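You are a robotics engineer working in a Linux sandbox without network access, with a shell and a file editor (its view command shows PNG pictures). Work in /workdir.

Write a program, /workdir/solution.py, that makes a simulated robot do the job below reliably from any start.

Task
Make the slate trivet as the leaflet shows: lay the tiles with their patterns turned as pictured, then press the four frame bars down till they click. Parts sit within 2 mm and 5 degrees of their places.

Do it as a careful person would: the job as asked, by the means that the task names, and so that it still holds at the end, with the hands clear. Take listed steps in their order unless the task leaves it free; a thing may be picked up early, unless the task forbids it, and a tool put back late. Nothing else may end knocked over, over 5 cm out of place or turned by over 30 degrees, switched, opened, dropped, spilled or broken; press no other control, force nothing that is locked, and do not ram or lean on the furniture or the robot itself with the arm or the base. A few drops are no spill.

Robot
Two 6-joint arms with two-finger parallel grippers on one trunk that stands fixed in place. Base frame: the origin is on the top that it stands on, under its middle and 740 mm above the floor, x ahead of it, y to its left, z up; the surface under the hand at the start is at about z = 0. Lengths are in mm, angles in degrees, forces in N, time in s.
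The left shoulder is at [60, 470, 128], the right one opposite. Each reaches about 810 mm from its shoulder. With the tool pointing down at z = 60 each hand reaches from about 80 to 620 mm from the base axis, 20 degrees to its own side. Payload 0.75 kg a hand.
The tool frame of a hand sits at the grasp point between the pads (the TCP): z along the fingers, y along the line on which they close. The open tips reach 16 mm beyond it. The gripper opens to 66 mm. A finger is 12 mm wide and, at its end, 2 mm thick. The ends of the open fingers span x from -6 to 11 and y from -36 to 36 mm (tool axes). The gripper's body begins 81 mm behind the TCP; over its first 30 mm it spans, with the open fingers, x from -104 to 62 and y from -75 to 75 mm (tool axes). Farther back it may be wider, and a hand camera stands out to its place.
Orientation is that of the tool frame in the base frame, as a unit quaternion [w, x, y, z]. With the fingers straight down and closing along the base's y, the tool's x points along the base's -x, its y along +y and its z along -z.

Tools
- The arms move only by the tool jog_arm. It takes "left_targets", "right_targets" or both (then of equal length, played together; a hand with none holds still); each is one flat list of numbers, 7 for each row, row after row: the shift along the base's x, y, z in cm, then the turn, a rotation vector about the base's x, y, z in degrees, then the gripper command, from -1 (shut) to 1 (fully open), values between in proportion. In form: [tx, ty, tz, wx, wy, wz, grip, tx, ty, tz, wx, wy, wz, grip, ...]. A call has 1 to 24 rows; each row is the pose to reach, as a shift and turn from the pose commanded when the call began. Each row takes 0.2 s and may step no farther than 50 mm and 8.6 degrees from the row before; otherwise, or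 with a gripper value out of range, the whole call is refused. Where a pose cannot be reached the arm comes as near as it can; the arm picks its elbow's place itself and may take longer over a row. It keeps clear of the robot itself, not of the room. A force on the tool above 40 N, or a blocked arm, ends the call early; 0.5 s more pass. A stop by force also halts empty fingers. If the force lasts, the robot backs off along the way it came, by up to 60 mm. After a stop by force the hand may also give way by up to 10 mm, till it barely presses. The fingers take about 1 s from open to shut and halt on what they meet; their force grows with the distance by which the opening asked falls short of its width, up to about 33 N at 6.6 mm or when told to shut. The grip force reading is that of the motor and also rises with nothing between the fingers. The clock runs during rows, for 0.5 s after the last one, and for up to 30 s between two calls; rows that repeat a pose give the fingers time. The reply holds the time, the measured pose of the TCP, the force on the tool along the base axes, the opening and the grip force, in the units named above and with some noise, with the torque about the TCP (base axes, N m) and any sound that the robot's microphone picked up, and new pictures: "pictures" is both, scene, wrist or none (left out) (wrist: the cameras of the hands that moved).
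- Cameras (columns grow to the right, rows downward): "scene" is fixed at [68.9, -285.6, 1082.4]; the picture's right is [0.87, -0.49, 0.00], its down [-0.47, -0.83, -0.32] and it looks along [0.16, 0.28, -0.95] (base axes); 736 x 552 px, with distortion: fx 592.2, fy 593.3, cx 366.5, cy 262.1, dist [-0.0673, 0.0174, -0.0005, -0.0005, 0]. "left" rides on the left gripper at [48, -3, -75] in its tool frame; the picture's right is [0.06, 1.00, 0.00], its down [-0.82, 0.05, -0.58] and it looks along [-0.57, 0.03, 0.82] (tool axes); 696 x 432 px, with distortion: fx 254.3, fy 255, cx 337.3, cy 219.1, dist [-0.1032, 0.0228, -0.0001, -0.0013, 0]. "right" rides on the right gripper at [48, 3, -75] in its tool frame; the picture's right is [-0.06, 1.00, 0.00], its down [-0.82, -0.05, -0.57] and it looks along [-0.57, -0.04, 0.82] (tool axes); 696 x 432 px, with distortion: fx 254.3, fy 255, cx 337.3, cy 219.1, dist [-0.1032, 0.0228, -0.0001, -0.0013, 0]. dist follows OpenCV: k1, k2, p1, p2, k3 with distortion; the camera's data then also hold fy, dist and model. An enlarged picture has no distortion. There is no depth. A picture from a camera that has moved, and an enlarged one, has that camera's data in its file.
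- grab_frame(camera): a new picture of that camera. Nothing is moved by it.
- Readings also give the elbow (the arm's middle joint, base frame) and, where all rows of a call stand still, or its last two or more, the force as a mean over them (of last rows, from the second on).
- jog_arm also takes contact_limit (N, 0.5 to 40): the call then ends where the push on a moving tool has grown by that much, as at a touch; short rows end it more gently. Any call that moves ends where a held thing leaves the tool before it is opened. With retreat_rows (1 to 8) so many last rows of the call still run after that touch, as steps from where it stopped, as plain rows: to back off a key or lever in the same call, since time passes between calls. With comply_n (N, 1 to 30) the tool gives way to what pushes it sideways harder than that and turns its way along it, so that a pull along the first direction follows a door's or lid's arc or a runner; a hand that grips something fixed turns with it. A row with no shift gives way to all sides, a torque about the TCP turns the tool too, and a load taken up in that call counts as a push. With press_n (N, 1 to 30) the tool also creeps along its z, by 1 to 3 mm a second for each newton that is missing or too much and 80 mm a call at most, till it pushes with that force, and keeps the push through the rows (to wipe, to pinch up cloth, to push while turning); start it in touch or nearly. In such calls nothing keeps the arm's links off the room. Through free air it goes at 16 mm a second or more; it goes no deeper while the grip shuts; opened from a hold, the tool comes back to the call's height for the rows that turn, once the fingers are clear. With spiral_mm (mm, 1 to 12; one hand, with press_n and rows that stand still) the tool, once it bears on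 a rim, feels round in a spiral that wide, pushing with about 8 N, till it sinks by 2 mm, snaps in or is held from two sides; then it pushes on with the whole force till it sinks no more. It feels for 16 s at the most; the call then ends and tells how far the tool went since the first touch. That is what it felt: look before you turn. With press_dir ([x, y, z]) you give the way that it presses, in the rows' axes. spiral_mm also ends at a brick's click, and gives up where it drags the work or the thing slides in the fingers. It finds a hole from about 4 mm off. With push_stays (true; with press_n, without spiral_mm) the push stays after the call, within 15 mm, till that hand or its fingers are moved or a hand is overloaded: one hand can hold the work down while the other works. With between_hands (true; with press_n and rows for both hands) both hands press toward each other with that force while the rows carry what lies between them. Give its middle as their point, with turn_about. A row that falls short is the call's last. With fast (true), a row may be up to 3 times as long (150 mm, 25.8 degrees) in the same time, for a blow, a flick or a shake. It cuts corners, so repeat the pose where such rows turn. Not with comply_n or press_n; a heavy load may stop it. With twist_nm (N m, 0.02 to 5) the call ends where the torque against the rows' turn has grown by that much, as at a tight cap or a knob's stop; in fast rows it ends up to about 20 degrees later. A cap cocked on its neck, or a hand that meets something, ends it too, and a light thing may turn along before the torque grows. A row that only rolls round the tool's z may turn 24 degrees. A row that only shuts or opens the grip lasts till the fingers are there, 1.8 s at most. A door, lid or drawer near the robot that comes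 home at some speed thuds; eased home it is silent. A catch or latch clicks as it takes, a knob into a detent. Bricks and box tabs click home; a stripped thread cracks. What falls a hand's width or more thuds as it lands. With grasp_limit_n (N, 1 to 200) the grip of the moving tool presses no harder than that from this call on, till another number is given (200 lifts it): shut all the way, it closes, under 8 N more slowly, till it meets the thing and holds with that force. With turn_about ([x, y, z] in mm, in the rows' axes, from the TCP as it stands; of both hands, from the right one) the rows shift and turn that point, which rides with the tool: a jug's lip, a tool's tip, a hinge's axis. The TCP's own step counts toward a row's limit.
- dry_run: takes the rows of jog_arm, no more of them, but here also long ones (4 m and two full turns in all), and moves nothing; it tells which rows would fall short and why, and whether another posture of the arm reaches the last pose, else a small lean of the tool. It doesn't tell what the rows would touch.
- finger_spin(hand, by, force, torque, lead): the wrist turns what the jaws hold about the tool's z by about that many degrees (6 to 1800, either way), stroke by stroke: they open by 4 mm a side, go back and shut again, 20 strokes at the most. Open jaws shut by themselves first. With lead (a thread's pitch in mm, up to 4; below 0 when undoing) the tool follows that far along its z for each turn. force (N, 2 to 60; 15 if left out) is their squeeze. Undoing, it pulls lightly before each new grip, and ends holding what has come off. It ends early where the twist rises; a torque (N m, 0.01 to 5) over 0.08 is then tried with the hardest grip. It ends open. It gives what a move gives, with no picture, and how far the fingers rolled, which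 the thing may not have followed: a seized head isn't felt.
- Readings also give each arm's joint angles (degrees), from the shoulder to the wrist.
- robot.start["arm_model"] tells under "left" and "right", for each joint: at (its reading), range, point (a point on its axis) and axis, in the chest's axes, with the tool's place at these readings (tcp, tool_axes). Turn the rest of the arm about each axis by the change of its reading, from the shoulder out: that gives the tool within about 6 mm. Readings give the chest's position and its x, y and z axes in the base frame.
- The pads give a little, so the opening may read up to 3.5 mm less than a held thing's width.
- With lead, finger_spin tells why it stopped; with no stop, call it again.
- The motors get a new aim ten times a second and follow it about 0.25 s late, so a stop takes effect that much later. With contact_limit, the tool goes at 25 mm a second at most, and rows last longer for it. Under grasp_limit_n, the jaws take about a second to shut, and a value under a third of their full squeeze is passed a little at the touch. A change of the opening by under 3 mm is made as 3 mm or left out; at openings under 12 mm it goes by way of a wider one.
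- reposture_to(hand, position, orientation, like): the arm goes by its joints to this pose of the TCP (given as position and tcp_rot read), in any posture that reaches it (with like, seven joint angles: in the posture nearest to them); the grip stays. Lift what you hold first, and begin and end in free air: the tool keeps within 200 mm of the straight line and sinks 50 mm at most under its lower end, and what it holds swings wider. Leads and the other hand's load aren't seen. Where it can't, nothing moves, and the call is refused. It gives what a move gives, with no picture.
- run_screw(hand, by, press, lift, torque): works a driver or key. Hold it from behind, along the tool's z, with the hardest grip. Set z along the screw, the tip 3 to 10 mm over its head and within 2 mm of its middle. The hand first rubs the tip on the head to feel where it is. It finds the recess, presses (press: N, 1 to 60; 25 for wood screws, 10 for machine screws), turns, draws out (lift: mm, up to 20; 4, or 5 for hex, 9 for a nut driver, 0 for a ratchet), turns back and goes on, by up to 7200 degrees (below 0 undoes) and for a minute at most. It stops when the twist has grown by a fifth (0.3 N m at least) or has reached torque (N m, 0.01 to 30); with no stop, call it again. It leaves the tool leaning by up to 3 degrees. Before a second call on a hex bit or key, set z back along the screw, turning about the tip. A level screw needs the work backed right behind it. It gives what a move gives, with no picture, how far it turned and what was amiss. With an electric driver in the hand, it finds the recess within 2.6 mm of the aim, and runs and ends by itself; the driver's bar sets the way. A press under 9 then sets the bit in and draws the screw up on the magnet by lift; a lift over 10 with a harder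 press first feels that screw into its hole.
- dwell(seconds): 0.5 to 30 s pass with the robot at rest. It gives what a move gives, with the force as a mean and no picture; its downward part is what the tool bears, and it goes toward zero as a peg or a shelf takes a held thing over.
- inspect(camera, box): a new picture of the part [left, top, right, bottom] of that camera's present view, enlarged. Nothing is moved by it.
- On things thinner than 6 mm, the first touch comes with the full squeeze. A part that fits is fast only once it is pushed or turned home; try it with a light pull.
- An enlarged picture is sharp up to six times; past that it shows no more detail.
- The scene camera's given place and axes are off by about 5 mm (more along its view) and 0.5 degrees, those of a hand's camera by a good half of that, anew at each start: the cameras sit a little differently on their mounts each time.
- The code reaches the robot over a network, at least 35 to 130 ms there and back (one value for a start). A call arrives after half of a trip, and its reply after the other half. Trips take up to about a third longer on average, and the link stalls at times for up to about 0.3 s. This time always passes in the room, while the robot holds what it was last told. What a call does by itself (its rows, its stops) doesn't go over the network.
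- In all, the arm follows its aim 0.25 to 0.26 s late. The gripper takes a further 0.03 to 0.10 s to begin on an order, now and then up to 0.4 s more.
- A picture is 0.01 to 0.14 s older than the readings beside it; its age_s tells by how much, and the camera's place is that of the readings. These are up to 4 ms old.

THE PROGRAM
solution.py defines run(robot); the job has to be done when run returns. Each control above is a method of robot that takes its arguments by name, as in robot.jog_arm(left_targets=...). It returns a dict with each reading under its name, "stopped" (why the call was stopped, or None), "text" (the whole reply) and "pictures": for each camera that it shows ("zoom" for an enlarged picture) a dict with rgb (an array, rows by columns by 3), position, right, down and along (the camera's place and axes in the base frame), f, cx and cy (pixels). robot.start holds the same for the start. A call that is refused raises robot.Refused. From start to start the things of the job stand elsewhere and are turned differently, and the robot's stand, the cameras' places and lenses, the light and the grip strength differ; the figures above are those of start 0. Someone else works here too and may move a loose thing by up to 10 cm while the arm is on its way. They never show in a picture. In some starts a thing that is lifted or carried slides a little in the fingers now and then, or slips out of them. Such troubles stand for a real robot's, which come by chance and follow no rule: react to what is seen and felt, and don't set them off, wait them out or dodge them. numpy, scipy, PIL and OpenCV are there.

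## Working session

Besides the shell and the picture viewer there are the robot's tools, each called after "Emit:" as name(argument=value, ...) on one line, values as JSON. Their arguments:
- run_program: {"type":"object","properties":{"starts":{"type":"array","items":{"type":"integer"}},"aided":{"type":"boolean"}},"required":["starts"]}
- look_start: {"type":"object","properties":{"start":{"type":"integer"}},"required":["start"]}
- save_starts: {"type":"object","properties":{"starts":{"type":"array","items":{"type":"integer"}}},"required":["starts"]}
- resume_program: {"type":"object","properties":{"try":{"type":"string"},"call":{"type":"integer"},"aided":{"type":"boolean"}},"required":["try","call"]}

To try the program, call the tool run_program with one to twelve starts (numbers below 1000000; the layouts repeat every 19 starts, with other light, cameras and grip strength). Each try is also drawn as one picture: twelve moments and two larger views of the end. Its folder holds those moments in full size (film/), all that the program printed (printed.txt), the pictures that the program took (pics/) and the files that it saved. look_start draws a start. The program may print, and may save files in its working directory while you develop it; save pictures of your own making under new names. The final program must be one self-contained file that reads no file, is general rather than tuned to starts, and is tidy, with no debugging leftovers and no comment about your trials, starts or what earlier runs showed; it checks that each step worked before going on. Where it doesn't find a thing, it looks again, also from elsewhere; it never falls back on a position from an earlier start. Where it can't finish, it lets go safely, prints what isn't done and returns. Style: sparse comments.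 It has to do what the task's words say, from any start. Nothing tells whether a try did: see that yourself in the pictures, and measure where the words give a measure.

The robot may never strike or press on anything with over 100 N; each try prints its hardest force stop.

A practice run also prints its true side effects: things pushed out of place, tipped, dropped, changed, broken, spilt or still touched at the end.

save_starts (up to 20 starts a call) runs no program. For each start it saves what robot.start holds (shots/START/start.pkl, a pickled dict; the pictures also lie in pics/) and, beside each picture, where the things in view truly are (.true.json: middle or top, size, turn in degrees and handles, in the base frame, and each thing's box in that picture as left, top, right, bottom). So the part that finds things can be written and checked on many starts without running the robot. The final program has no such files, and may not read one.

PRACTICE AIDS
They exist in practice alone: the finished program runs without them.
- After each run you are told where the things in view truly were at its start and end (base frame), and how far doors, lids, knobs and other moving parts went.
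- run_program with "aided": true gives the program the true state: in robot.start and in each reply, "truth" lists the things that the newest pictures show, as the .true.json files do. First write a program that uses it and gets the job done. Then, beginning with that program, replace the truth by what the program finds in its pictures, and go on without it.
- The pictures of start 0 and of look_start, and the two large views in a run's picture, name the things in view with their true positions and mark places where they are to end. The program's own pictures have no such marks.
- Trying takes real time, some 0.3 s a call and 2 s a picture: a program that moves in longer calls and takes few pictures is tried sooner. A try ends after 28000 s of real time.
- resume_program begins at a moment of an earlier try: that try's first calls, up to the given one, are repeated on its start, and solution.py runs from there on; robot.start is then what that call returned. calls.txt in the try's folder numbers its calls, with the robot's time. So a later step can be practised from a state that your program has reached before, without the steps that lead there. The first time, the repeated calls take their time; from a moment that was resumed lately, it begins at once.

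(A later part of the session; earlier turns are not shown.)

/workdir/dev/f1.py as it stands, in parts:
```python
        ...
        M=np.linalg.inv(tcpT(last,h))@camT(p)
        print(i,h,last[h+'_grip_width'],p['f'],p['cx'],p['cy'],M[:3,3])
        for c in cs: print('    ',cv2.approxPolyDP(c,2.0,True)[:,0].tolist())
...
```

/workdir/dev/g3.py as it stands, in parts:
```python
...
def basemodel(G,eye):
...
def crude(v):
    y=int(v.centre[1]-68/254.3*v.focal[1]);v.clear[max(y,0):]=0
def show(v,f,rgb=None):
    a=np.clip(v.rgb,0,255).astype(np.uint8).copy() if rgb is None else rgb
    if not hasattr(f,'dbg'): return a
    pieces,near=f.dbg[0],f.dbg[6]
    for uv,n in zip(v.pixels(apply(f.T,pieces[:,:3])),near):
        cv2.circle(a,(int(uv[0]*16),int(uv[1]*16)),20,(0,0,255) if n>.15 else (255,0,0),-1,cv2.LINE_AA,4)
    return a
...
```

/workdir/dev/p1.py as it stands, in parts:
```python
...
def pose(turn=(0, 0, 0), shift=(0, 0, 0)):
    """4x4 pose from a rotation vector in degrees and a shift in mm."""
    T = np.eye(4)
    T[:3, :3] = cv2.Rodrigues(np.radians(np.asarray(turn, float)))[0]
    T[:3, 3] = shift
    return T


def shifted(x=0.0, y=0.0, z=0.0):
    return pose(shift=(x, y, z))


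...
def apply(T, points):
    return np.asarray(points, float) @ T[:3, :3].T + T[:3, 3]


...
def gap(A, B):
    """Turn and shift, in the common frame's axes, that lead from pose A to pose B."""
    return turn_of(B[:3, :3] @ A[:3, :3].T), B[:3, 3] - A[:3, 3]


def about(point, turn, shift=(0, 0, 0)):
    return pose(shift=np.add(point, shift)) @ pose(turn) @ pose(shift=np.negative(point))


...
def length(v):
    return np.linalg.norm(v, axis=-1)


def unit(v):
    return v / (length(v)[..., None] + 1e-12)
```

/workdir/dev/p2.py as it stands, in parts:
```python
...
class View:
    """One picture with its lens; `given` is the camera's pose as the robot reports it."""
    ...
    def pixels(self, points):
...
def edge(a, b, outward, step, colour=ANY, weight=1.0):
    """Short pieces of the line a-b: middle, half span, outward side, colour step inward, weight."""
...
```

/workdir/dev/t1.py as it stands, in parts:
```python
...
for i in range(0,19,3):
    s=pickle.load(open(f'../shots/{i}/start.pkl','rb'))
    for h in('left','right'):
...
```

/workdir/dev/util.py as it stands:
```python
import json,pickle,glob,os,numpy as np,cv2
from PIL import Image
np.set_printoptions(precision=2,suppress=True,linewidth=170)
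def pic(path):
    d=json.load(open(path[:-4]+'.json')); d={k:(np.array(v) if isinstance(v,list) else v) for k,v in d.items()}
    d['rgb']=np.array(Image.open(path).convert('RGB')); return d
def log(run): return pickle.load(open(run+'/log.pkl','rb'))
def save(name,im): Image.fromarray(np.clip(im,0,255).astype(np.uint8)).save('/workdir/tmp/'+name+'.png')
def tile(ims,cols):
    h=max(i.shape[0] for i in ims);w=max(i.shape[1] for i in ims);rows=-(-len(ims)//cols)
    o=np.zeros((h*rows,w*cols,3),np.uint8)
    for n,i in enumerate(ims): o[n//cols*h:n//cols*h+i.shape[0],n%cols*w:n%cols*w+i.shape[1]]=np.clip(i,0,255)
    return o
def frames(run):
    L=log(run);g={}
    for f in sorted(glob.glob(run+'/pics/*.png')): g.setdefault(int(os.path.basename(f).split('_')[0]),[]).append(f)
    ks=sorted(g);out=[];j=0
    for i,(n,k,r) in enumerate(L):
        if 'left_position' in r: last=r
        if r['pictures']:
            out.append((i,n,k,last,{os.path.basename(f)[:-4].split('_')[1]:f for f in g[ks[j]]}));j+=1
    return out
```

```bash
cd /workdir/dev; sed -i "s/^G=dict(rw=2.4,.*/G=dict(rw=2.49,L=245.,W=193.,pr=3.46,lx=88.43,ly=86.,sx=50.63,sy=114.37)/" g3.py; cat > a1.py <<'E'
from g3 import *
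from scipy.optimize import least_squares
run='../runs/006_start10';L=log(run);B=shifted(375,0,20);out=[]
for i,n,k,last,fs in frames(run):
    if n!='inspect' or k['box'][1]>0: continue
    v=View(pic(fs['zoom']));crude(v);h=k['camera'];tcp=np.array(last[h+'_position'])
    f=fit(v,inv(v.given)@B,lambda e:basemodel(G,e),[3.5,3.5,3.5,6,6,6],pivot=apply(inv(B),tcp),tries=500)
    out.append((i,h,v.given,f.T,f.support,f.pieces,f.spread,last))
pickle.dump(out,open('../tmp/fit10.pkl','wb'))
E
python3 a1.py; cat > a2.py <<'E'
from g3 import *
from scipy.optimize import least_squares
run='../runs/006_start10';L=log(run);B=shifted(375,0,20)
out=pickle.load(open('../tmp/fit10.pkl','rb'))
def tcpT(s,h):
    q=s[h+'_tcp_rot'];T=np.eye(4);T[:3,:3]=Rotation.from_quat([*q[1:],q[0]]).as_matrix();T[:3,3]=s[h+'_position'];return T
class Kin:
    def __init__(s,start,h):
        m=start['arm_model'][h];C=pose(shift=start['chest position']);C[:3,:3]=np.array(start['chest axes']).T
        k=[0,1,3,4,5,6];s.k=k;s.at=np.array(m['at'])[k];s.p=apply(C,np.array(m['point'])[k]);s.a=unit(np.array(m['axis'])[k]@C[:3,:3].T)
        T=pose(shift=m['tcp']);u,_,vt=np.linalg.svd(np.array(m['tool_axes']).T);T[:3,:3]=u@vt;s.T0=C@T
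    def fk(s,q,full=False):
        T=np.eye(4);P=[];A=[]
        for p,a,d in zip(s.p,s.a,q-s.at):
            P.append(apply(T,p));A.append(T[:3,:3]@a);T=T@about(p,a*d)
        return (T@s.T0,np.array(P),np.array(A)) if full else T@s.T0
    def q(s,r,h):
        q=np.array(r[h+'_joint angles'])[s.k];T=tcpT(r,h)
        def f(d):
            w,t=gap(s.fk(q+d),T);return np.r_[w/.06,t/.04,d/.03]
        return q+least_squares(f,np.zeros(6)).x
if __name__=='__main__':
  for h in('right','left'):
    K=Kin(L[0][2],h);D=[o for o in out if o[1]==h and o[4]>.8]
    Q=np.array([np.array(o[7][h+'_joint angles'])[K.k] for o in D])
    print(h,len(D),'fk vs reading',np.array([np.r_[gap(K.fk(q),tcpT(o[7],h))] for q,o in zip(Q,D)]).std(0))
    Q=np.array([K.q(o[7],h) for o in D])
    M=inv(tcpT(D[0][7],h))@D[0][2]
    for o,q in zip(D,Q):
        Tt=B@inv(o[3])@inv(M)
        dq=least_squares(lambda d:np.r_[gap(K.fk(q+d),Tt)],np.zeros(6)).x
        prev=[r for n,k,r in L[:o[0]] if 'left_position' in r][-2];mv=q-np.array(prev[h+'_joint angles'])[K.k]
        print(o[0],q.round(0),dq,mv.round(1),round(o[6][:3].max(),2))
E
python3 a2.py
```

```text
right 37 fk vs reading [0.06 0.07 0.08 0.25 0.2  0.35]
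4 [54. 30. 56.  0. 94. 54.] [ 0.72 -0.9   1.61 -0.58 -0.83  2.9 ] [-0.   5.8 -4.1  0.  -1.2  0.1] 0.32
7 [51. 36. 59.  0. 85. 52.] [ 0.4  -0.73  1.52 -0.25 -0.78  2.6 ] [-3.1  5.4  3.   0.  -9.1 -2.6] 0.31
10 [52. 33. 65. -0. 83. 52.] [ 0.51 -0.53  1.12 -0.38 -0.46  2.78] [ 0.6 -2.5  6.  -0.3 -2.   0.1] 0.39
12 [57. 16. 89. -0. 75. 57.] [-0.02 -0.22  0.83  0.68 -0.36  1.85] [  5.4 -16.9  23.4   0.1  -7.8   5.4] 2.23
14 [51. 26. 80. 15. 76. 76.] [ 0.68 -1.1   2.25 -0.53 -1.77  2.69] [-6.7 10.  -8.6 14.7  0.9 18.5] 0.97
16 [ 59.  20.  90. -10.  68.  79.] [ 0.61 -0.7   1.34 -0.53 -0.51  3.13] [  8.4  -6.1   9.7 -25.   -7.4   3.5] 0.31
18 [ 42.  42.  50.  18. 105.  47.] [ 0.2  -0.49  1.44 -0.09 -0.57  2.28] [-17.7  21.1 -40.   27.9  36.3 -32.3] 0.29
20 [ 55.  35.  69. -13.  78.  95.] [ 0.56 -0.86  1.88 -0.51 -0.89  3.03] [ 13.4  -6.9  19.3 -30.5 -26.2  47.9] 0.3
22 [47. 31. 73.  8. 89. 26.] [ 0.52 -0.03  0.59 -0.38 -0.    2.66] [ -8.3  -3.2   3.9  20.9  10.6 -69.4] 1.87
24 [58. 20. 81.  0. 80. 52.] [-0.26  0.31 -0.3   0.97  0.98  1.71] [ 10.9 -11.5   8.2  -7.5  -8.8  26.7] 2.33
26 [53. 24. 77. -5. 72. 39.] [ 0.52 -0.54  1.02 -0.42 -0.44  2.79] [ -4.6   4.3  -3.9  -5.4  -8.7 -13.6] 0.4
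28 [51. 19. 85. -1. 64.  8.] [ 0.81 -0.51  0.83 -0.85 -0.29  3.26] [ -2.4  -5.2   7.3   3.8  -7.7 -30.9] 0.51
30 [ 54.  26.  70.  13.  82. 105.] [ 0.54 -1.3   2.47 -0.19 -1.54  2.46] [  3.7   6.9 -15.1  14.5  17.6  97.6] 0.3
32 [ 56.  51.  40.  -0. 110.  -5.] [ 0.68 -0.37  1.15 -0.21 -0.6   2.96] [   1.8   25.1  -29.   -13.5   28.1 -110.1] 1.18
34 [ 51.  47.  45.   4. 100.  26.] [ 0.47 -0.2   0.85 -0.2  -0.3   2.61] [-5.1 -3.8  4.9  4.6 -9.3 30.8] 0.3
36 [ 50.  58.  16.   7. 118.  29.] [ 0.43 -1.54  3.41 -0.28 -1.59  2.49] [ -0.9  11.2 -28.9   2.9  17.2   2.8] 0.42
38 [ 56.  37.  56.   1.  88. -11.] [ 0.82 -0.19  0.57 -0.59 -0.3   3.04] [  5.9 -21.4  39.9  -6.1 -29.9 -39.6] 0.32
40 [ 52.  41.  53.  -5. 101. -20.] [ 0.22 -0.47  1.48  0.55 -0.96  2.32] [-4.5  3.5 -3.5 -6.4 13.3 -9.4] 2.24
42 [55. 32. 64. -2. 76.  9.] [ 0.71 -0.37  0.69 -0.67 -0.26  2.98] [  3.1  -9.   11.5   3.  -25.4  29.5] 0.21
44 [ 57.  25.  81.  -5.  77. 115.] [ 0.69 -0.97  1.84 -0.41 -0.91  3.04] [  2.5  -6.7  16.9  -3.    1.9 105.5] 0.41
46 [ 65.  24.  86. -20.  69.  90.] [ 0.7  -0.57  1.11 -0.35 -0.33  3.01] [  7.4  -0.5   4.6 -14.5  -8.6 -24.7] 0.36
48 [51. 24. 78. -0. 75. 29.] [ 0.63 -0.56  1.1  -0.53 -0.56  2.96] [-13.7  -0.4  -7.9  19.7   6.  -61.4] 0.7
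51 [52. 34. 70. -0. 76. 52.] [ 0.59 -0.49  1.14 -0.63 -0.52  3.  ] [ 0.2  0.  -0.   0.  -0.   0.2] 0.44
53 [52. 34. 70.  0. 76. 52.] [ 0.49 -0.43  1.04 -0.44 -0.41  2.9 ] [-0.1  0.  -0.1  0.6 -0.7  0.2] 0.45
55 [52. 35. 69.  0. 76. 53.] [ 0.65 -0.39  0.95 -0.67 -0.34  2.98] [ 0.6  0.3 -0.7  0.   0.5  1.3] 0.44
57 [52. 35. 67.  0. 77. 53.] [ 0.58 -0.39  1.05 -0.58 -0.48  2.94] [-0.1  0.7 -1.3  0.1  1.1 -0. ] 0.45
59 [52. 38. 63. -0. 81. 52.] [ 0.62 -0.51  1.19 -0.62 -0.57  2.92] [ 0.1  2.6 -4.  -0.5  3.4 -0.9] 0.45
61 [53. 38. 64. -1. 81. 53.] [ 0.6  -0.52  1.41 -0.62 -0.64  2.99] [ 0.3  0.1  0.6 -0.8 -0.   0.4] 0.41
63 [53. 38. 64. -1. 80. 53.] [ 0.59 -0.46  1.1  -0.63 -0.44  2.9 ] [-0.   0.   0.4 -0.3 -0.3  0.1] 0.41
65 [53. 38. 64. -1. 81. 53.] [ 0.6  -0.51  1.24 -0.63 -0.56  2.97] [-0.   0.  -0.   0.1  0.7  0.4] 0.4
67 [53. 38. 64. -1. 82. 53.] [ 0.57 -0.44  1.13 -0.56 -0.47  2.91] [ 0.2 -0.  -0.6 -0.   0.5 -0. ] 0.41
69 [54. 38. 63. -2. 82. 54.] [ 0.56 -0.51  1.26 -0.51 -0.54  2.85] [ 0.9  0.3 -0.5 -0.7  0.5  0.9] 0.49
71 [54. 39. 62. -3. 84. 54.] [ 0.56 -0.5   1.18 -0.58 -0.48  2.88] [-0.1  0.8 -1.5 -1.   1.6 -0.4] 0.41
73 [53. 39. 62. -2. 84. 52.] [ 0.56 -0.5   1.25 -0.57 -0.55  2.96] [-0.5  0.  -0.1  0.4  0.1 -1.6] 0.42
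75 [53. 39. 62. -2. 84. 52.] [ 0.59 -0.48  1.22 -0.59 -0.52  2.95] [-0.  -0.1  0.5  0.  -0.2 -0.5] 0.51
77 [53. 39. 64. -3. 83. 51.] [ 0.56 -0.25  0.91 -0.64 -0.23  2.91] [-0.1 -0.1  1.4 -0.8 -0.5 -0.3] 0.57
79 [52. 40. 61. -2. 86. 50.] [ 0.57 -0.39  1.01 -0.49 -0.37  2.88] [-0.8  0.5 -3.1  1.   2.9 -1.7] 0.42
left 37 fk vs reading [0.06 0.05 0.06 0.25 0.22 0.27]
96 [55. 31. 55. -0. 95. 55.] [ 0.83  1.64 -2.14 -4.4   3.19 -1.97] [ 0.6  5.8 -7.  -0.1  0.7  1.1] 0.36
99 [54. 24. 87.  0. 70. 54.] [ 0.56  1.12 -0.9  -4.41  2.46 -1.72] [ -1.   -6.6  32.7   0.3 -24.9  -0.6] 2.7
102 [55. 27. 73.  0. 79. 55.] [ 0.91  1.13 -1.1  -4.78  2.52 -1.48] [  1.5   2.6 -14.    0.    9.4   0.9] 0.47
104 [60. 27. 73.  0. 80. 60.] [ 0.86  0.95 -0.64 -4.71  2.27 -1.53] [4.3 0.1 0.3 0.  0.7 4.6] 2.21
106 [47. 31. 65.  8. 98. 29.] [ 1.11  1.58 -1.96 -4.67  2.74 -1.39] [-12.9   4.4  -8.6   7.8  17.7 -31.3] 1.5
108 [56. 34. 69. -7. 76. 75.] [ 0.54  1.16 -1.3  -4.24  3.06 -2.01] [  9.4   2.7   3.9 -15.2 -22.   46.1] 0.37
110 [ 51.  29.  71.   3.  79. 129.] [ 0.71 -0.09  0.94 -3.86  2.13 -1.83] [-5.7 -4.5  2.2  9.9  3.2 54.5] 0.29
112 [ 50.  24.  84.   6.  66. -32.] [ 0.82  0.44  0.13 -2.88  0.21 -1.91] [  -0.9   -5.2   12.7    3.9  -12.8 -161. ] 2.17
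114 [ 60.  44.  41. -10. 107. 135.] [ 0.91  0.08  0.46 -3.82  2.68 -1.69] [ 10.7  20.1 -42.4 -16.6  40.6 166.5] 0.16
116 [63. 22. 89. -6. 59. 28.] [ 0.75  1.27 -1.37 -4.1   2.49 -1.71] [   2.7  -21.9   47.3    4.2  -47.3 -106.6] 1.59
118 [47. 23. 74. -1. 82. 53.] [ 0.78  1.39 -1.78 -4.5   3.16 -1.7 ] [-16.3   1.1 -14.8   5.3  22.8  24.9] 0.58
120 [47. 46. 47. 17. 91. 76.] [ 0.52  1.57 -1.8  -4.01  3.21 -1.82] [  0.2  23.1 -26.4  17.4   8.8  23.4] 0.26
122 [58. 25. 83. -9. 61. 38.] [ 0.73  1.6  -1.89 -4.28  3.05 -1.74] [ 11.2 -21.   35.6 -25.5 -30.6 -38.5] 0.39
124 [53. 17. 90. -5. 58. 18.] [ 0.94  1.65 -2.05 -4.3   3.11 -1.56] [ -5.6  -8.6   6.6   4.1  -2.1 -19.3] 0.5
126 [ 54.  33.  64.   1.  82. -25.] [ 1.28  2.21 -2.97 -3.91  3.1  -1.35] [  1.5  16.5 -25.9   5.9  23.8 -43.6] 0.32
128 [ 55.  17.  93.   9.  57. -31.] [ 1.42  1.33 -1.26 -4.15  1.84 -0.9 ] [  0.4 -16.3  29.2   7.3 -25.1  -5.7] 0.92
130 [ 60.  21.  89.  -6.  76. 126.] [ 0.62  0.12  0.44 -3.88  2.71 -1.83] [  5.7   3.9  -4.  -14.8  19.2 157.2] 0.5
132 [ 55.  64.  16.  -6. 118. -16.] [ 1.07  3.61 -1.74 -4.03  4.21 -1.73] [  -5.5   42.8  -73.1    0.1   42.1 -141.9] 0.58
134 [51. 31. 73.  1. 77. 31.] [ 0.53  1.65 -2.26 -3.9   2.74 -1.97] [ -3.8 -32.7  57.2   7.5 -41.1  46.6] 0.96
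136 [ 59.  27.  75.   4.  75. 131.] [ 0.84 -0.1   1.21 -4.    1.86 -1.68] [ 7.8 -4.3  2.1  2.8 -1.9 99.7] 0.36
138 [ 56.  52.  23.  -1. 115. -13.] [  1.25   6.87 -12.25  -4.28   7.35  -1.97] [  -2.5   25.6  -51.8   -4.9   40.  -143.9] 0.41
140 [43. 27. 82. 21. 74. 85.] [ 0.49  0.65 -0.09 -4.25  2.4  -1.74] [-13.2 -24.8  58.1  21.6 -41.7  98.1] 0.39
143 [52. 34. 69.  0. 76. 51.] [ 0.63  1.69 -2.1  -4.46  3.27 -1.75] [ 0.8  1.1 -0.8 -1.7 -0.4  0.3] 0.5
145 [52. 35. 69. -1. 76. 52.] [ 0.62  1.75 -2.21 -4.41  3.4  -1.85] [ 0.3  0.5 -0.2 -0.6 -0.6  1. ] 0.55
147 [52. 35. 69. -1. 75. 53.] [ 0.64  1.73 -2.18 -4.47  3.4  -1.83] [ 0.   0.1  0.2 -0.6 -0.7  0.7] 0.5
149 [52. 35. 70. -1. 75. 52.] [ 0.65  1.73 -2.2  -4.49  3.38 -1.71] [ 0.  -0.   0.  -0.1 -0.1 -0.6] 0.56
151 [52. 35. 69. -1. 75. 52.] [ 0.68  1.76 -2.3  -4.48  3.51 -1.74] [-0.2  0.  -0.6  0.2  0.2 -0. ] 0.57
153 [52. 35. 70. -1. 74. 53.] [ 0.67  1.78 -2.2  -4.56  3.5  -1.72] [-0.   0.1  1.5 -0.  -1.3  0.2] 0.53
155 [52. 35. 71. -2. 74. 53.] [ 0.64  1.83 -2.29 -4.43  3.61 -1.91] [ 0.2 -0.1  0.5 -0.6 -0.2  0.3] 0.54
157 [52. 35. 72. -2. 72. 53.] [ 0.64  1.74 -2.15 -4.44  3.49 -1.7 ] [ 0.2 -0.1  1.2 -0.  -1.3  0. ] 0.61
159 [52. 34. 73. -2. 72. 52.] [ 0.61  1.63 -1.97 -4.33  3.34 -1.81] [-0.  -0.8  0.8 -0.   0.  -0.6] 0.66
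161 [53. 34. 73. -3. 72. 53.] [ 0.6   1.73 -2.13 -4.43  3.44 -1.69] [ 0.4 -0.1  0.1 -1.5  0.   0.6] 0.59
163 [53. 33. 74. -3. 71. 54.] [ 0.57  1.66 -1.97 -4.35  3.29 -1.81] [ 0.2 -0.5  1.2 -0.1 -1.   0.9] 0.64
165 [53. 33. 74. -3. 72. 53.] [ 0.64  1.69 -2.08 -4.43  3.39 -1.78] [ 0.2 -0.  -0.4 -0.   0.7 -0.9] 0.57
167 [53. 33. 73. -3. 72. 51.] [ 0.6   1.54 -1.9  -4.34  3.17 -1.84] [-0.2 -0.  -0.5  0.2  0.6 -1.4] 0.58
169 [53. 33. 72. -4. 73. 51.] [ 0.62  1.62 -2.   -4.42  3.21 -1.8 ] [-0.  -0.1 -1.1 -0.5  0.8 -0. ] 0.65
171 [52. 33. 73. -3. 73. 51.] [ 0.58  1.6  -1.91 -4.27  3.09 -1.82] [-0.4  0.1  0.4  0.7 -0.6 -0.1] 0.72
```

```bash
cd /workdir/dev; cat > a3.py <<'E'
from a2 import *
def grav(K,q):
    T,P,A=K.fk(q,True)
    ms=[(1,(P[1]+P[2])/2,.8),(2,(P[2]+P[3])/2,.4),(3,(P[3]+P[4])/2,.45),(4,(P[4]+P[5])/2,.15),(5,P[5]*.6+T[:3,3]*.4,.6)]
    return np.array([sum(np.cross(c-P[j],-Z*m*9.81)@A[j] for k,c,m in ms if k>=j) for j in range(6)])/1000
for h in('right','left'):
    K=Kin(L[0][2],h);D=[o for o in out if o[1]==h and o[4]>.8 and o[6][:3].max()<.75 and o[0] not in(132,)]
    Q=np.array([K.q(o[7],h) for o in D]);M=inv(tcpT(D[0][7],h))@D[0][2];Gv=np.array([grav(K,q) for q in Q])
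    # direction of last motion per joint
    R=[(i,np.array(r[h+'_joint angles'])[K.k]) for i,(n,k,r) in enumerate(L) if 'left_position' in r]
    S=[];s=np.zeros(6)
    hist={}
    for (i0,a),(i,b) in zip(R,R[1:]): s=np.clip(s+(b-a)/.15,-1,1);hist[i]=s
    S=np.array([hist[max(i for i in hist if i<o[0])] for o in D])
    for name,use in(('off',[0]),('off+grav',[0,1]),('all',[0,1,2])):
        def res(x):
            Bx=B@pose(x[24:27],x[27:30]);Mx=M@pose(x[18:21],x[21:24]);r=[]
            for o,q,g,s in zip(D,Q,Gv,S):
                dq=x[:6]+(1 in use)*x[6:12]*g+(2 in use)*x[12:18]*s
                Tq=K.fk(q+dq)@inv(K.fk(q))@o[2]@inv(M)
                r.append(np.r_[gap(Tq@Mx@inv(M),Bx@inv(o[3])@inv(M))])
            return np.array(r)
        sig=np.r_[[4]*6,[.5]*6,[.3]*6,[.3]*3,[2.5]*3,.05,.05,.3,1,1,2]
        r=least_squares(lambda x:np.r_[(res(x)/[.1,.1,.1,.2,.2,.2]).ravel(),x/sig],np.zeros(30));x=r.x
        print(h,name,res(x).std(0),'\n  off',x[:6],'grav',x[6:12],'back',x[12:18],'\n  mount',x[18:24],'base',x[24:])
    print(Gv.mean(0),Gv.std(0))
E
python3 a3.py
```

```text
right off [0.14 0.15 0.03 0.28 0.18 0.28] 
  off [ 0.54  0.1   0.15 -0.38 -0.25  2.45] grav [ 0.  0. -0.  0. -0.  0.] back [ 0. -0.  0. -0. -0.  0.] 
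  mount [ 0.07 -0.06 -0.04  0.15  2.34 -1.08] base [0.06 0.15 0.36 2.32 2.72 1.92]
right off+grav [0.11 0.13 0.03 0.27 0.17 0.21] 
  off [ 0.52 -0.47  1.47 -0.41 -0.11  2.39] grav [-0.    0.04 -0.33 -0.6  -0.36 -0.  ] back [ 0.  0.  0. -0. -0. -0.] 
  mount [ 0.09 -0.05 -0.    0.12  3.19 -2.48] base [0.06 0.15 0.39 1.81 1.9  5.34]
right all [0.11 0.13 0.04 0.27 0.15 0.2 ] 
  off [ 0.51 -0.53  1.49 -0.42 -0.1   2.36] grav [ 0.    0.04 -0.33 -0.5  -0.35 -0.  ] back [0.01 0.01 0.01 0.02 0.   0.01] 
  mount [ 0.1  -0.05 -0.    0.17  3.08 -2.3 ] base [0.06 0.15 0.41 1.76 1.79 5.38]
[ 0.    7.87  3.59  0.01 -0.03 -0.  ] [0.   0.52 0.1  0.09 0.09 0.  ]
left off [0.13 0.14 0.07 0.51 0.37 0.39] 
  off [ 1.05  0.5  -0.19 -3.48  2.38 -1.48] grav [ 0. -0.  0. -0.  0. -0.] back [-0. -0.  0.  0.  0.  0.] 
  mount [-0.15  0.32  0.23  1.57  6.62  3.08] base [-0.27  0.38  0.02 -0.94  1.38  2.59]
left off+grav [0.11 0.14 0.08 0.5  0.33 0.38] 
  off [ 1.05  0.29  1.46 -3.5   2.58 -1.49] grav [ 0.    0.01 -0.47 -0.45  0.29  0.  ] back [-0. -0.  0. -0. -0.  0.] 
  mount [-0.16  0.29  0.22  1.6   7.27  2.15] base [-0.26  0.36  0.01 -1.11  1.65  5.04]
left all [0.11 0.14 0.07 0.5  0.32 0.29] 
  off [ 1.05  0.09  1.43 -3.49  2.54 -1.49] grav [ 0.    0.03 -0.45 -0.34  0.17  0.  ] back [ 0.   -0.02  0.03  0.02  0.02  0.01] 
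  mount [-0.14  0.31  0.22  1.57  7.19  2.22] base [-0.27  0.37  0.02 -1.16  1.7   4.89]
[ 0.    7.73  3.59  0.01  0.   -0.  ] [0.   0.48 0.08 0.09 0.08 0.  ]
```

```bash
cd /workdir/dev; cat > x1.py <<'E'
def tcpT(s,h):
    q=s[h+'_tcp_rot'];T=np.eye(4);T[:3,:3]=Rotation.from_quat([*q[1:],q[0]]).as_matrix();T[:3,3]=s[h+'_position'];return T
class Kin:
    def __init__(s,start,h):
        m=start['arm_model'][h];C=pose(shift=start['chest position']);C[:3,:3]=np.array(start['chest axes']).T
        k=[0,1,3,4,5,6];s.k=k;s.at=np.array(m['at'])[k];s.p=apply(C,np.array(m['point'])[k]);s.a=unit(np.array(m['axis'])[k]@C[:3,:3].T)
        T=pose(shift=m['tcp']);u,_,vt=np.linalg.svd(np.array(m['tool_axes']).T);T[:3,:3]=u@vt;s.T0=C@T
    def fk(s,q,full=False):
        T=np.eye(4);P=[];A=[]
        for p,a,d in zip(s.p,s.a,q-s.at):
            P.append(apply(T,p));A.append(T[:3,:3]@a);T=T@about(p,a*d)
        return (T@s.T0,np.array(P),np.array(A)) if full else T@s.T0
    def jac(s,q):
        T,P,A=s.fk(q,True);return T,np.vstack([A.T,np.radians(np.cross(A,T[:3,3]-P)).T])
    def ik(s,T,q):
        for i in range(20):
            U,J=s.jac(q);e=np.r_[gap(U,T)];d=np.linalg.solve(J.T@J+1e-4*np.eye(6),J.T@e);q=q+d*min(1,20/max(abs(d).max(),1e-9))
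            if abs(d).max()<1e-4: break
        return q
    def q(s,r,h):
        q=np.array(r[h+'_joint angles'])[s.k];U,J=s.jac(q);w=1/np.array([.06]*3+[.04]*3);A=J*w[:,None]
        return q+np.linalg.solve(A.T@A+np.eye(6)/.03**2,A.T@(np.r_[gap(U,tcpT(r,h))]*w))
E
cat > logw.py <<'E'
import pickle
class Log:
    def __init__(s,robot):
        s.r=robot; s.start=robot.start; s.Refused=robot.Refused; s.log=[('start',{},s.strip(robot.start))]; s.last=robot.start; s.notes=[]
    def strip(s,r):
        d={k:v for k,v in r.items() if k!='pictures'}
        d['pictures']={c:{k:v for k,v in p.items() if k!='rgb'} for c,p in (r.get('pictures') or {}).items()}
        return d
    def __getattr__(s,n):
        f=getattr(s.r,n)
        def g(**k):
            r=f(**k); s.log.append((n,k,s.strip(r)))
            if 'left_position' in r: s.last=r
            return r
        return g
    def save(s): pickle.dump(s.log,open('log.pkl','wb')); pickle.dump(s.notes,open('notes.pkl','wb'))
E
cat p1.py x1.py logw.py > ../solution.py; cat >> ../solution.py <<'E'
def run(robot):
    rb=Log(robot)
    try: main(rb)
    finally: rb.save()
def main(rb):
    H=('left','right');K={h:Kin(rb.start,h) for h in H};qc={h:K[h].at.copy() for h in H};rng=np.random.default_rng(0)
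    def go(paths,tag):
        a={}
        for h in H:
            T0=K[h].fk(qc[h]);rows=[]
            for q in paths[h]:
                w,t=gap(T0,K[h].fk(q));rows+=[*(t/10),*w,1]
            a[h+'_targets']=[float(v) for v in rows];qc[h]=paths[h][-1]
        r=rb.jog_arm(**a)
        rb.notes.append((tag,{h:(np.array(paths[h]),K[h].q(r,h),r[h+'_force']) for h in H},r['time_s']))
    DOWN=pose((0,180,0))
    tg={'left':K['left'].ik(shifted(375,110,100)@DOWN,qc['left']),'right':K['right'].ik(shifted(280,-200,100)@DOWN,qc['right'])}
    go({h:np.linspace(qc[h],tg[h],12)[1:] for h in H},'go')
    st=np.array([.08,.12,.15,.2,.2,.2])
    for s in [1]*14+[-1]*24+[1]*20+[-1]*10:
        go({h:[qc[h]+s*st] for h in H},'tri')
    for i in range(30):
        q={h:tg[h]+rng.normal(size=6)*[.6,.8,1,1,1,1] for h in H}
        go({h:np.linspace(qc[h],q[h],3)[1:] for h in H},'rand')
    for i in range(24):
        q={h:tg[h]+rng.normal(size=6)*.3 for h in H};amp=np.array([.5,1,1,.8,.8,.8])
        n=(8,16,22)[i%3];f=[1,1,2][i%3]
        go({h:[(q[h]+qc[h])/2]+[q[h]+amp*(1-k/n)*(-1)**(k//f) for k in range(n+1)] for h in H},'dither%d'%(i%3))
E
```

```text
(no output)
```

Emit:
run_program(starts=[10], aided=true)

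```text
start 10: the program ran to its end; ended at 195 s after 123 calls; force stops 0; side effects: none; picture: runs/007_start10/film.png
truly, at the start (base frame, mm): corner tile middle [358.0, 163.0, 17.0], turned 84.0 degrees; rust tile middle [293.0, 262.0, 17.0], turned -93.0 degrees; rust tile middle [293.0, -402.0, 5.0], turned -53.0 degrees; corner tile middle [366.0, -193.0, 17.0], turned 88.0 degrees; gray tile middle [219.0, 319.0, 17.0], turned -4.0 degrees; half sun tile middle [509.0, -349.0, 13.0], turned -102.0 degrees; half sun tile middle [293.0, 180.0, 17.0], turned -89.0 degrees; gray tile middle [293.0, -180.0, 17.0], turned -93.0 degrees; corner tile middle [414.0, -259.0, 17.0], turned -179.0 degrees; rust tile middle [453.0, 180.0, 17.0], turned -88.0 degrees; rust tile middle [320.0, -267.0, 17.0], turned 89.0 degrees; corner tile middle [368.0, 291.0, 17.0], turned 44.0 degrees; long frame bar middle [223.0, 140.0, 18.0], turned -90.0 degrees; long frame bar middle [203.0, -114.0, 18.0], turned 69.0 degrees; short frame bar middle [475.0, 377.0, 16.0], turned 155.0 degrees; short frame bar middle [375.0, -335.0, 18.0], turned -90.0 degrees
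truly, at the end (base frame, mm): corner tile middle [384.0, 210.0, 17.0], turned 84.0 degrees; rust tile middle [293.0, 262.0, 17.0], turned -93.0 degrees; rust tile middle [293.0, -402.0, 5.0], turned -53.0 degrees; corner tile middle [366.0, -193.0, 17.0], turned 88.0 degrees; gray tile middle [219.0, 319.0, 17.0], turned -4.0 degrees; half sun tile middle [509.0, -349.0, 13.0], turned -102.0 degrees; half sun tile middle [293.0, 180.0, 17.0], turned -89.0 degrees; gray tile middle [293.0, -180.0, 17.0], turned -93.0 degrees; corner tile middle [414.0, -259.0, 17.0], turned -179.0 degrees; rust tile middle [453.0, 180.0, 17.0], turned -88.0 degrees; rust tile middle [320.0, -267.0, 17.0], turned 89.0 degrees; corner tile middle [368.0, 291.0, 17.0], turned 44.0 degrees; long frame bar middle [223.0, 140.0, 18.0], turned -90.0 degrees; long frame bar middle [203.0, -114.0, 18.0], turned 69.0 degrees; short frame bar middle [475.0, 377.0, 16.0], turned 155.0 degrees; short frame bar middle [375.0, -335.0, 18.0], turned -90.0 degrees
```

```bash
cd /workdir/dev; cat > plot.py <<'E'
from util import *
def plot(series,w=460,h=260,title='',pts=False):
    a=np.full((h,w,3),255,np.uint8);xs=np.concatenate([s[0] for s in series]);ys=np.concatenate([s[1] for s in series])
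    x0,x1,y0,y1=xs.min(),xs.max()+1e-9,ys.min(),ys.max()+1e-9
    f=lambda x,y:(int(30+(x-x0)/(x1-x0)*(w-40)),int(h-15-(y-y0)/(y1-y0)*(h-35)))
    if y0<0<y1: cv2.line(a,f(x0,0),f(x1,0),(200,200,200))
    if x0<0<x1: cv2.line(a,f(0,y0),f(0,y1),(200,200,200))
    for s,c in zip(series,[(0,0,255),(255,0,0),(0,150,0),(0,0,0),(200,0,200),(200,150,0)]):
        P=[f(x,y) for x,y in zip(*s)]
        for p,q in zip(P,P[1:]):
            if not pts: cv2.line(a,p,q,c)
        for p in P: cv2.circle(a,p,2,c,-1)
    cv2.putText(a,f'{title} x[{x0:.2f},{x1:.2f}] y[{y0:.2f},{y1:.2f}]',(5,12),0,.42,(0,0,0))
    return a
E
cat > t2.py <<'E'
from plot import *
N=pickle.load(open(sorted(glob.glob('../runs/*'))[-1]+'/notes.pkl','rb'));ims=[]
for j in range(6):
  S=[]
  for h in('left','right'):
    D=[n[1][h] for n in N if n[0] in('go','tri')];c=np.array([d[0][-1][j] for d in D]);q=np.array([d[1][j] for d in D]);S.append((c-c[0],q-c[0]))
  ims.append(plot(S,title=f'j{j} tri'))
for j in range(6):
  S=[]
  for h in('left','right'):
    I=[i for i,n in enumerate(N) if n[0]=='rand'];c=np.array([N[i][1][h][0][-1][j] for i in I]);q=np.array([N[i][1][h][1][j] for i in I]);q0=np.array([N[i-1][1][h][1][j] for i in I]);S.append((c-q0,c-q))
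  ims.append(plot(S,title=f'j{j} lag vs demand',pts=True))
save('a',tile(ims,3))
for t in('dither0','dither1','dither2'):
  for h in('left','right'):
    e=np.array([n[1][h][0][-1]-n[1][h][1] for n in N if n[0]==t]);print(t,h,e.mean(0),e.std(0))
E
python3 t2.py
```

```text
dither0 left [ 0.04 -0.18 -0.64 -0.05  0.46  0.1 ] [0.07 0.25 0.21 0.09 0.14 0.08]
dither0 right [ 0.17  0.85 -0.61 -0.11 -0.19  0.14] [0.11 0.07 0.16 0.08 0.13 0.11]
dither1 left [ 0.04 -0.02 -0.74 -0.11  0.49  0.15] [0.04 0.14 0.15 0.06 0.16 0.09]
dither1 right [ 0.1   0.78 -0.59 -0.15 -0.21  0.17] [0.11 0.17 0.09 0.13 0.06 0.16]
dither2 left [ 0.04 -0.11 -0.67 -0.05  0.39  0.06] [0.05 0.12 0.06 0.08 0.14 0.1 ]
dither2 right [ 0.16  0.9  -0.57 -0.2  -0.22  0.25] [0.08 0.08 0.06 0.06 0.13 0.09]
```

View /workdir/tmp/a.png

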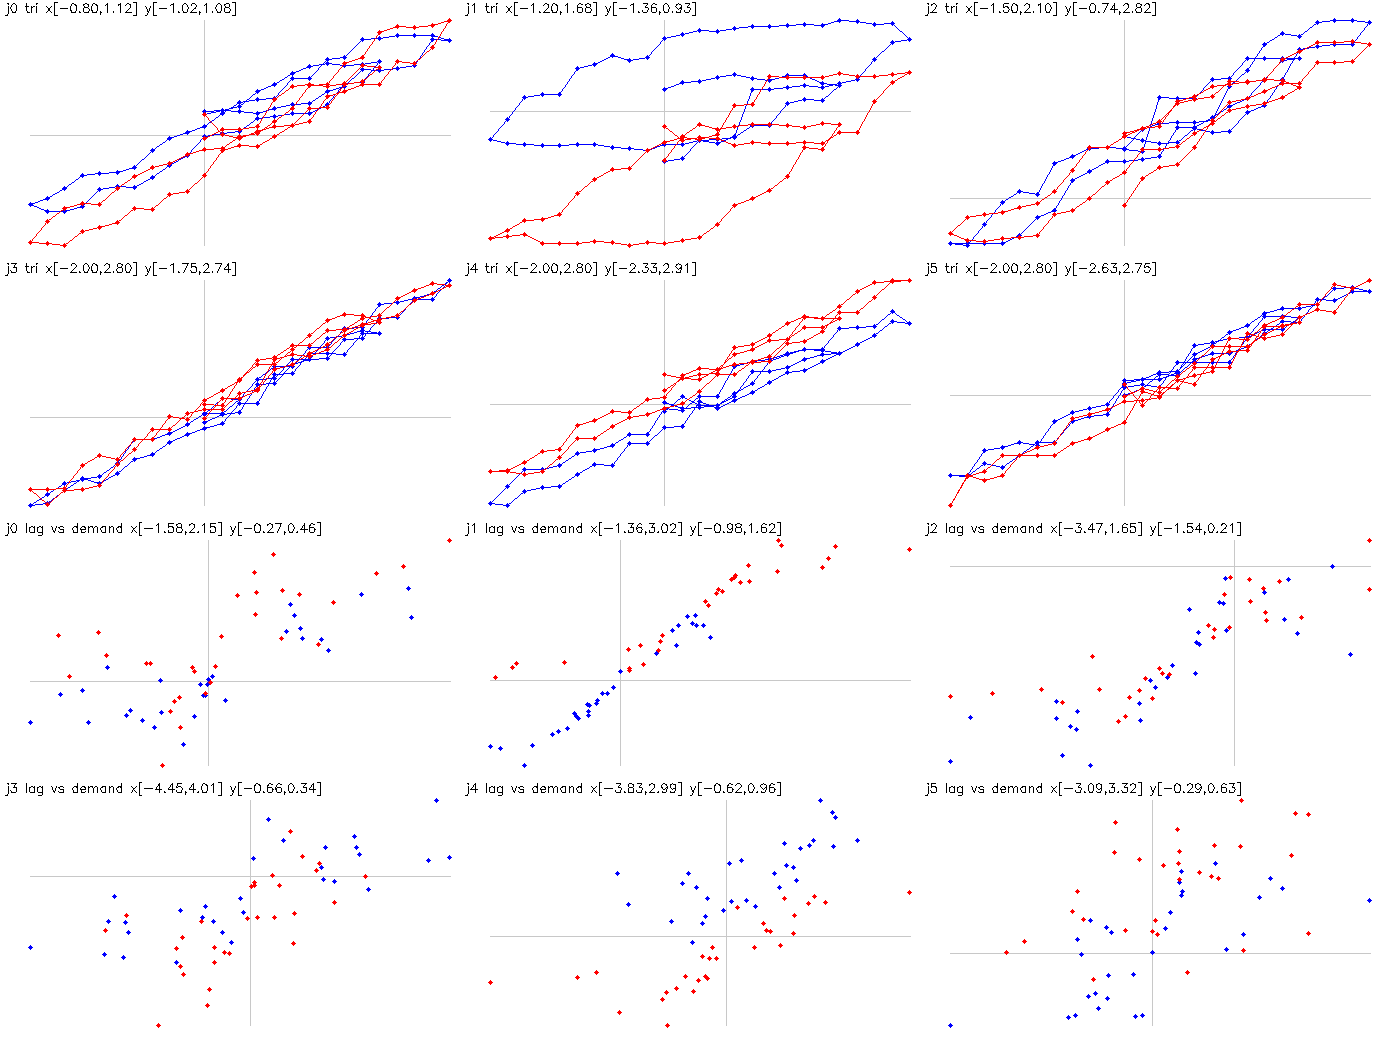

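```bash
cd /workdir/dev; cat > t3.py <<'E'
from plot import *
for f in ('p1','x1'): exec(open(f'/workdir/dev/{f}.py').read())
run='../runs/007_start10';N=pickle.load(open(run+'/notes.pkl','rb'));L=log(run)
for h in('left','right'):
    K=Kin(L[0][2],h);E=[];Tq=[]
    for n,(_,_,r) in zip(N,L[1:]):
        q=n[1][h][1];T,J=K.jac(q);tau=J[:3].T@np.array(r[h+'_wrist_torque'])+np.degrees(J[3:]).T@np.array(r[h+'_force'])/1000
        E.append(n[1][h][0][-1]-q);Tq.append(tau)
    E=np.array(E);Tq=np.array(Tq)
    for j in range(6):
        a,b=np.polyfit(E[:,j],Tq[:,j],1);print(h,j,'Nm/deg %.3f zero at %.2f  resid Nm %.3f = %.2f deg; std e %.2f'%(a,-b/a,(Tq[:,j]-a*E[:,j]-b).std(),(Tq[:,j]-a*E[:,j]-b).std()/abs(a),E[:,j].std()))
    I=[i for i,n in enumerate(N) if n[0]=='tri']
    print(np.array([np.r_[E[i]] for i in I[:40:2]]))
E
python3 t3.py
```

```text
left 0 Nm/deg -0.188 zero at -0.02  resid Nm 0.224 = 1.19 deg; std e 0.13
left 1 Nm/deg -0.402 zero at 0.12  resid Nm 0.345 = 0.86 deg; std e 0.56
left 2 Nm/deg -0.912 zero at -0.79  resid Nm 0.509 = 0.56 deg; std e 0.31
left 3 Nm/deg -0.129 zero at 0.01  resid Nm 0.097 = 0.75 deg; std e 0.17
left 4 Nm/deg -0.348 zero at 0.28  resid Nm 0.351 = 1.01 deg; std e 0.23
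left 5 Nm/deg -0.013 zero at 0.10  resid Nm 0.021 = 1.68 deg; std e 0.19
[[-0.16  0.59 -0.77  0.16  0.28  0.04]
 [ 0.03  0.68 -0.44 -0.05  0.61  0.14]
 [ 0.11  0.38 -0.29 -0.04  0.23  0.01]
 [ 0.15  0.6  -0.31  0.23  0.54  0.23]
 [ 0.11  0.84 -0.52  0.24  0.62  0.04]
 [ 0.25  1.   -0.75  0.22  0.8  -0.08]
 [ 0.15  0.86 -0.48  0.26  0.66  0.12]
 [ 0.1   0.66 -0.87  0.13  0.41  0.02]
 [-0.05  0.4  -1.13 -0.08  0.4   0.02]
 [-0.17  0.2  -1.26  0.02  0.52 -0.27]
 [-0.15 -0.04 -0.97  0.02  0.19 -0.26]
 [-0.13 -0.26 -0.48  0.   -0.01 -0.18]
 [-0.1  -0.45 -0.75 -0.15  0.4   0.04]
 [-0.13 -0.67 -0.94  0.12  0.33 -0.18]
 [-0.11 -0.67 -0.95 -0.05  0.5   0.04]
 [-0.11 -0.93 -1.11 -0.16  0.35 -0.18]
 [-0.06 -1.03 -0.81 -0.07  0.13  0.21]
 [-0.19 -1.01 -0.98 -0.16  0.1  -0.15]
 [-0.13 -1.   -0.61 -0.26  0.11  0.13]
 [-0.02 -0.75 -0.63 -0.07  0.53  0.14]]
right 0 Nm/deg -0.121 zero at 0.33  resid Nm 0.167 = 1.37 deg; std e 0.15
right 1 Nm/deg -0.450 zero at 1.01  resid Nm 0.266 = 0.59 deg; std e 0.43
right 2 Nm/deg -1.012 zero at -0.67  resid Nm 0.405 = 0.40 deg; std e 0.30
right 3 Nm/deg -0.121 zero at -0.08  resid Nm 0.094 = 0.78 deg; std e 0.18
right 4 Nm/deg -0.375 zero at -0.38  resid Nm 0.243 = 0.65 deg; std e 0.21
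right 5 Nm/deg -0.026 zero at 0.31  resid Nm 0.025 = 0.94 deg; std e 0.21
[[ 0.07  0.42 -0.17 -0.17 -0.42  0.45]
 [ 0.2   0.63 -0.08  0.07 -0.21  0.44]
 [ 0.31  0.91 -0.47 -0.05  0.    0.34]
 [ 0.19  1.17 -0.52 -0.05 -0.03 -0.06]
 [ 0.24  1.41 -0.46 -0.04  0.1   0.35]
 [ 0.18  1.53 -0.49  0.17  0.06  0.15]
 [ 0.22  1.27 -0.21  0.13 -0.3   0.04]
 [ 0.02  1.18 -0.53 -0.08 -0.28  0.05]
 [-0.14  0.96 -0.81 -0.17 -0.43  0.03]
 [-0.01  0.73 -0.84 -0.17 -0.2  -0.06]
 [ 0.08  0.49 -0.79 -0.32 -0.13  0.07]
 [ 0.15  0.53 -1.01 -0.43 -0.29  0.44]
 [ 0.22  0.6  -1.07 -0.53 -0.22  0.24]
 [ 0.2   0.38 -0.96 -0.34 -0.48  0.34]
 [ 0.09  0.28 -0.96 -0.16 -0.33  0.15]
 [ 0.05  0.23 -0.89 -0.16 -0.44 -0.05]
 [ 0.09  0.24 -0.68 -0.15 -0.51  0.25]
 [ 0.07  0.26 -0.83 -0.43 -0.32  0.05]
 [ 0.07  0.14 -1.05 -0.36 -0.27  0.14]
 [ 0.28  0.2  -0.68 -0.06 -0.24  0.13]]
```

```bash
cd /workdir/dev; cat > f2.py <<'E'
from g3 import *
exec(open('x1.py').read())
F=dict(a=5.5,t=1.6,fx=0.0,fy=0.05,ox=0.25,oy=0.4)
def fmodel(F,eye,w):
    E=[]
    for s in(-1,1):
        y=w/2;n=np.array([F['a'],s*y,0]);f=np.array([-F['a'],s*y,0]);o=n+[0,s*F['t'],0]
        E.append(edge(n-X*.8,f+X*.8,Z,2.4,DARK,2))
        E.append(edge(f+np.array([-F['fx'],s*F['fy'],-1])*1,f+np.array([-F['fx'],s*F['fy'],-1])*22,-X,3,DARK))
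        E.append(edge(o+np.array([F['ox'],s*F['oy'],-1])*1,o+np.array([F['ox'],s*F['oy'],-1])*19,s*Y+X*.0,3,DARK))
    return np.vstack(E)
V=[]
def add(p,s,h,grp):
    v=View(p);M=inv(tcpT(s,h))@v.given;T=inv(M)@shifted(z=14);w=s[h+'_grip_width']
    f=fit(v,T,lambda e:fmodel(F,e,w),[.3,.3,.3,3,3,3],tries=300);V.append([v,f.T,w,T,f,grp])
for i in range(19):
    s=pickle.load(open(f'../shots/{i}/start.pkl','rb'))
    for h in('left','right'): add(s['pictures'][h],s,h,(i,h))
for i,n,k,last,fs in frames('../runs/006_start10'):
    if n=='inspect' and k['box'][1]>0: add(pic(fs['zoom']),last,k['camera'],('z',k['camera']))
from scipy.optimize import least_squares
for it in range(4):
    D=[]
    for v in V:
        f=fit(v[0],v[1],lambda e:fmodel(F,e,v[2]),[.1,.1,.1,1.5,1.5,1.5]);v[4]=f;v[1]=f.T
        pieces,middle,normal,where,strength,miss,near=f.dbg;full=fmodel(F,None,v[2]);idx=length(full[None,:,:3]-pieces[:,None,:3]).argmin(1)
        k=strength.argmax(1);r=np.arange(len(k));ok=strength[r,k]>.3;D.append((idx[ok],(middle+where[r,k][:,None]*normal)[ok],normal[ok]))
    gs=sorted({v[5] for v in V},key=str);keys=list(F)
    def res(x):
        G=dict(zip(keys,x[:len(keys)]));r=[]
        for v,(idx,tg,n) in zip(V,D):
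            d=x[len(keys)+6*gs.index(v[5]):][:6];P=fmodel(G,None,v[2])
            r.append(((v[0].pixels(apply(v[3]@pose(d[:3],d[3:]),P[np.minimum(idx,len(P)-1),:3]))-tg)*n).sum(1)/.3)
        return np.concatenate(r+[(x[len(keys):].reshape(-1,6)/[.3,.3,.3,10,10,10]).ravel()])
    x0=np.r_[list(F.values()),np.concatenate([np.r_[0,0,0,(inv(v[3])@v[1])[:3,3]] for v in [next(v for v in V if v[5]==g) for g in gs]])]
    r=least_squares(res,x0,loss='soft_l1',max_nfev=6);F=dict(zip(keys,r.x[:len(keys)]));d=r.x[len(keys):].reshape(-1,6)
    for v in V: e=d[gs.index(v[5])];v[1]=v[3]@pose(e[:3],e[3:])
    print({k:round(float(v),3) for k,v in F.items()},np.median(abs(r.fun))*.3,d.mean(0),d.std(0),min(v[4].support for v in V),flush=True)
print(d[:,3:].T)
save('a',tile([show(V[i][0],V[i][4]) for i in(-1,-5,-8,0)],2))
E
time python3 f2.py
```

```text
{'a': 5.06, 't': 4.834, 'fx': 0.331, 'fy': 0.069, 'ox': 0.351, 'oy': -0.411} 0.5380343525475502 [ 0.03 -0.01  0.02  2.75  0.03  1.95] [0.18 0.15 0.48 2.55 2.15 2.56] 0.2857142857142857
{'a': 5.138, 't': 4.832, 'fx': 0.345, 'fy': 0.082, 'ox': 0.426, 'oy': -0.444} 0.10911711753162147 [-0.    0.    0.    3.67 -0.01  1.88] [0.   0.   0.   2.56 2.16 2.53] 0.2857142857142857
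{'a': 5.138, 't': 4.832, 'fx': 0.345, 'fy': 0.082, 'ox': 0.426, 'oy': -0.444} 0.10225103898244613 [ 0.    0.    0.    3.62 -0.01  1.85] [0.   0.   0.   2.55 2.2  2.55] 0.3181818181818182
{'a': 5.138, 't': 4.832, 'fx': 0.345, 'fy': 0.082, 'ox': 0.426, 'oy': -0.444} 0.10166162064625643 [ 0.    0.    0.    3.62 -0.01  1.84] [0.   0.   0.   2.55 2.19 2.55] 0.2727272727272727
[[ 4.01  5.93  8.64  4.78  2.92  9.46 -0.88  6.4   1.52 -1.76  4.77  4.49  1.51  4.6   0.87  4.05  3.24  1.38  2.97  2.63  2.32 -0.14  2.42  4.32  5.19 -0.21  3.
   5.89  4.02  7.8   5.04  6.53  5.07 -0.01  2.85  1.85  7.36  1.88  2.34  5.86]
 [-5.12  0.34 -0.98 -0.96  0.61  0.17  4.59  0.34 -0.69  1.44 -2.22  2.76 -0.37 -1.33  0.82 -1.7  -2.4  -0.18  4.73 -2.14 -0.24  0.12  0.51 -1.67  2.77  1.93 -1.19
  -4.14  3.02 -1.76  2.23  0.27  0.65 -0.74 -0.18  1.11 -0.57 -4.97  2.81  2.01]
 [ 0.52  1.86  0.61 -0.2   2.24 -0.45  0.65  1.61  3.79  5.75  4.25 -1.64  6.75  0.43  5.19  0.03 -0.83  0.87  1.8   0.31  0.61  1.25 -4.06  2.96  3.08  6.46  1.16
   2.92 -2.28  2.09 -0.23  2.76  3.06  7.65  5.29  2.59  0.75  4.2   2.26 -2.48]]
real	0m26.142s
user	0m25.569s
sys	0m0.382s
```

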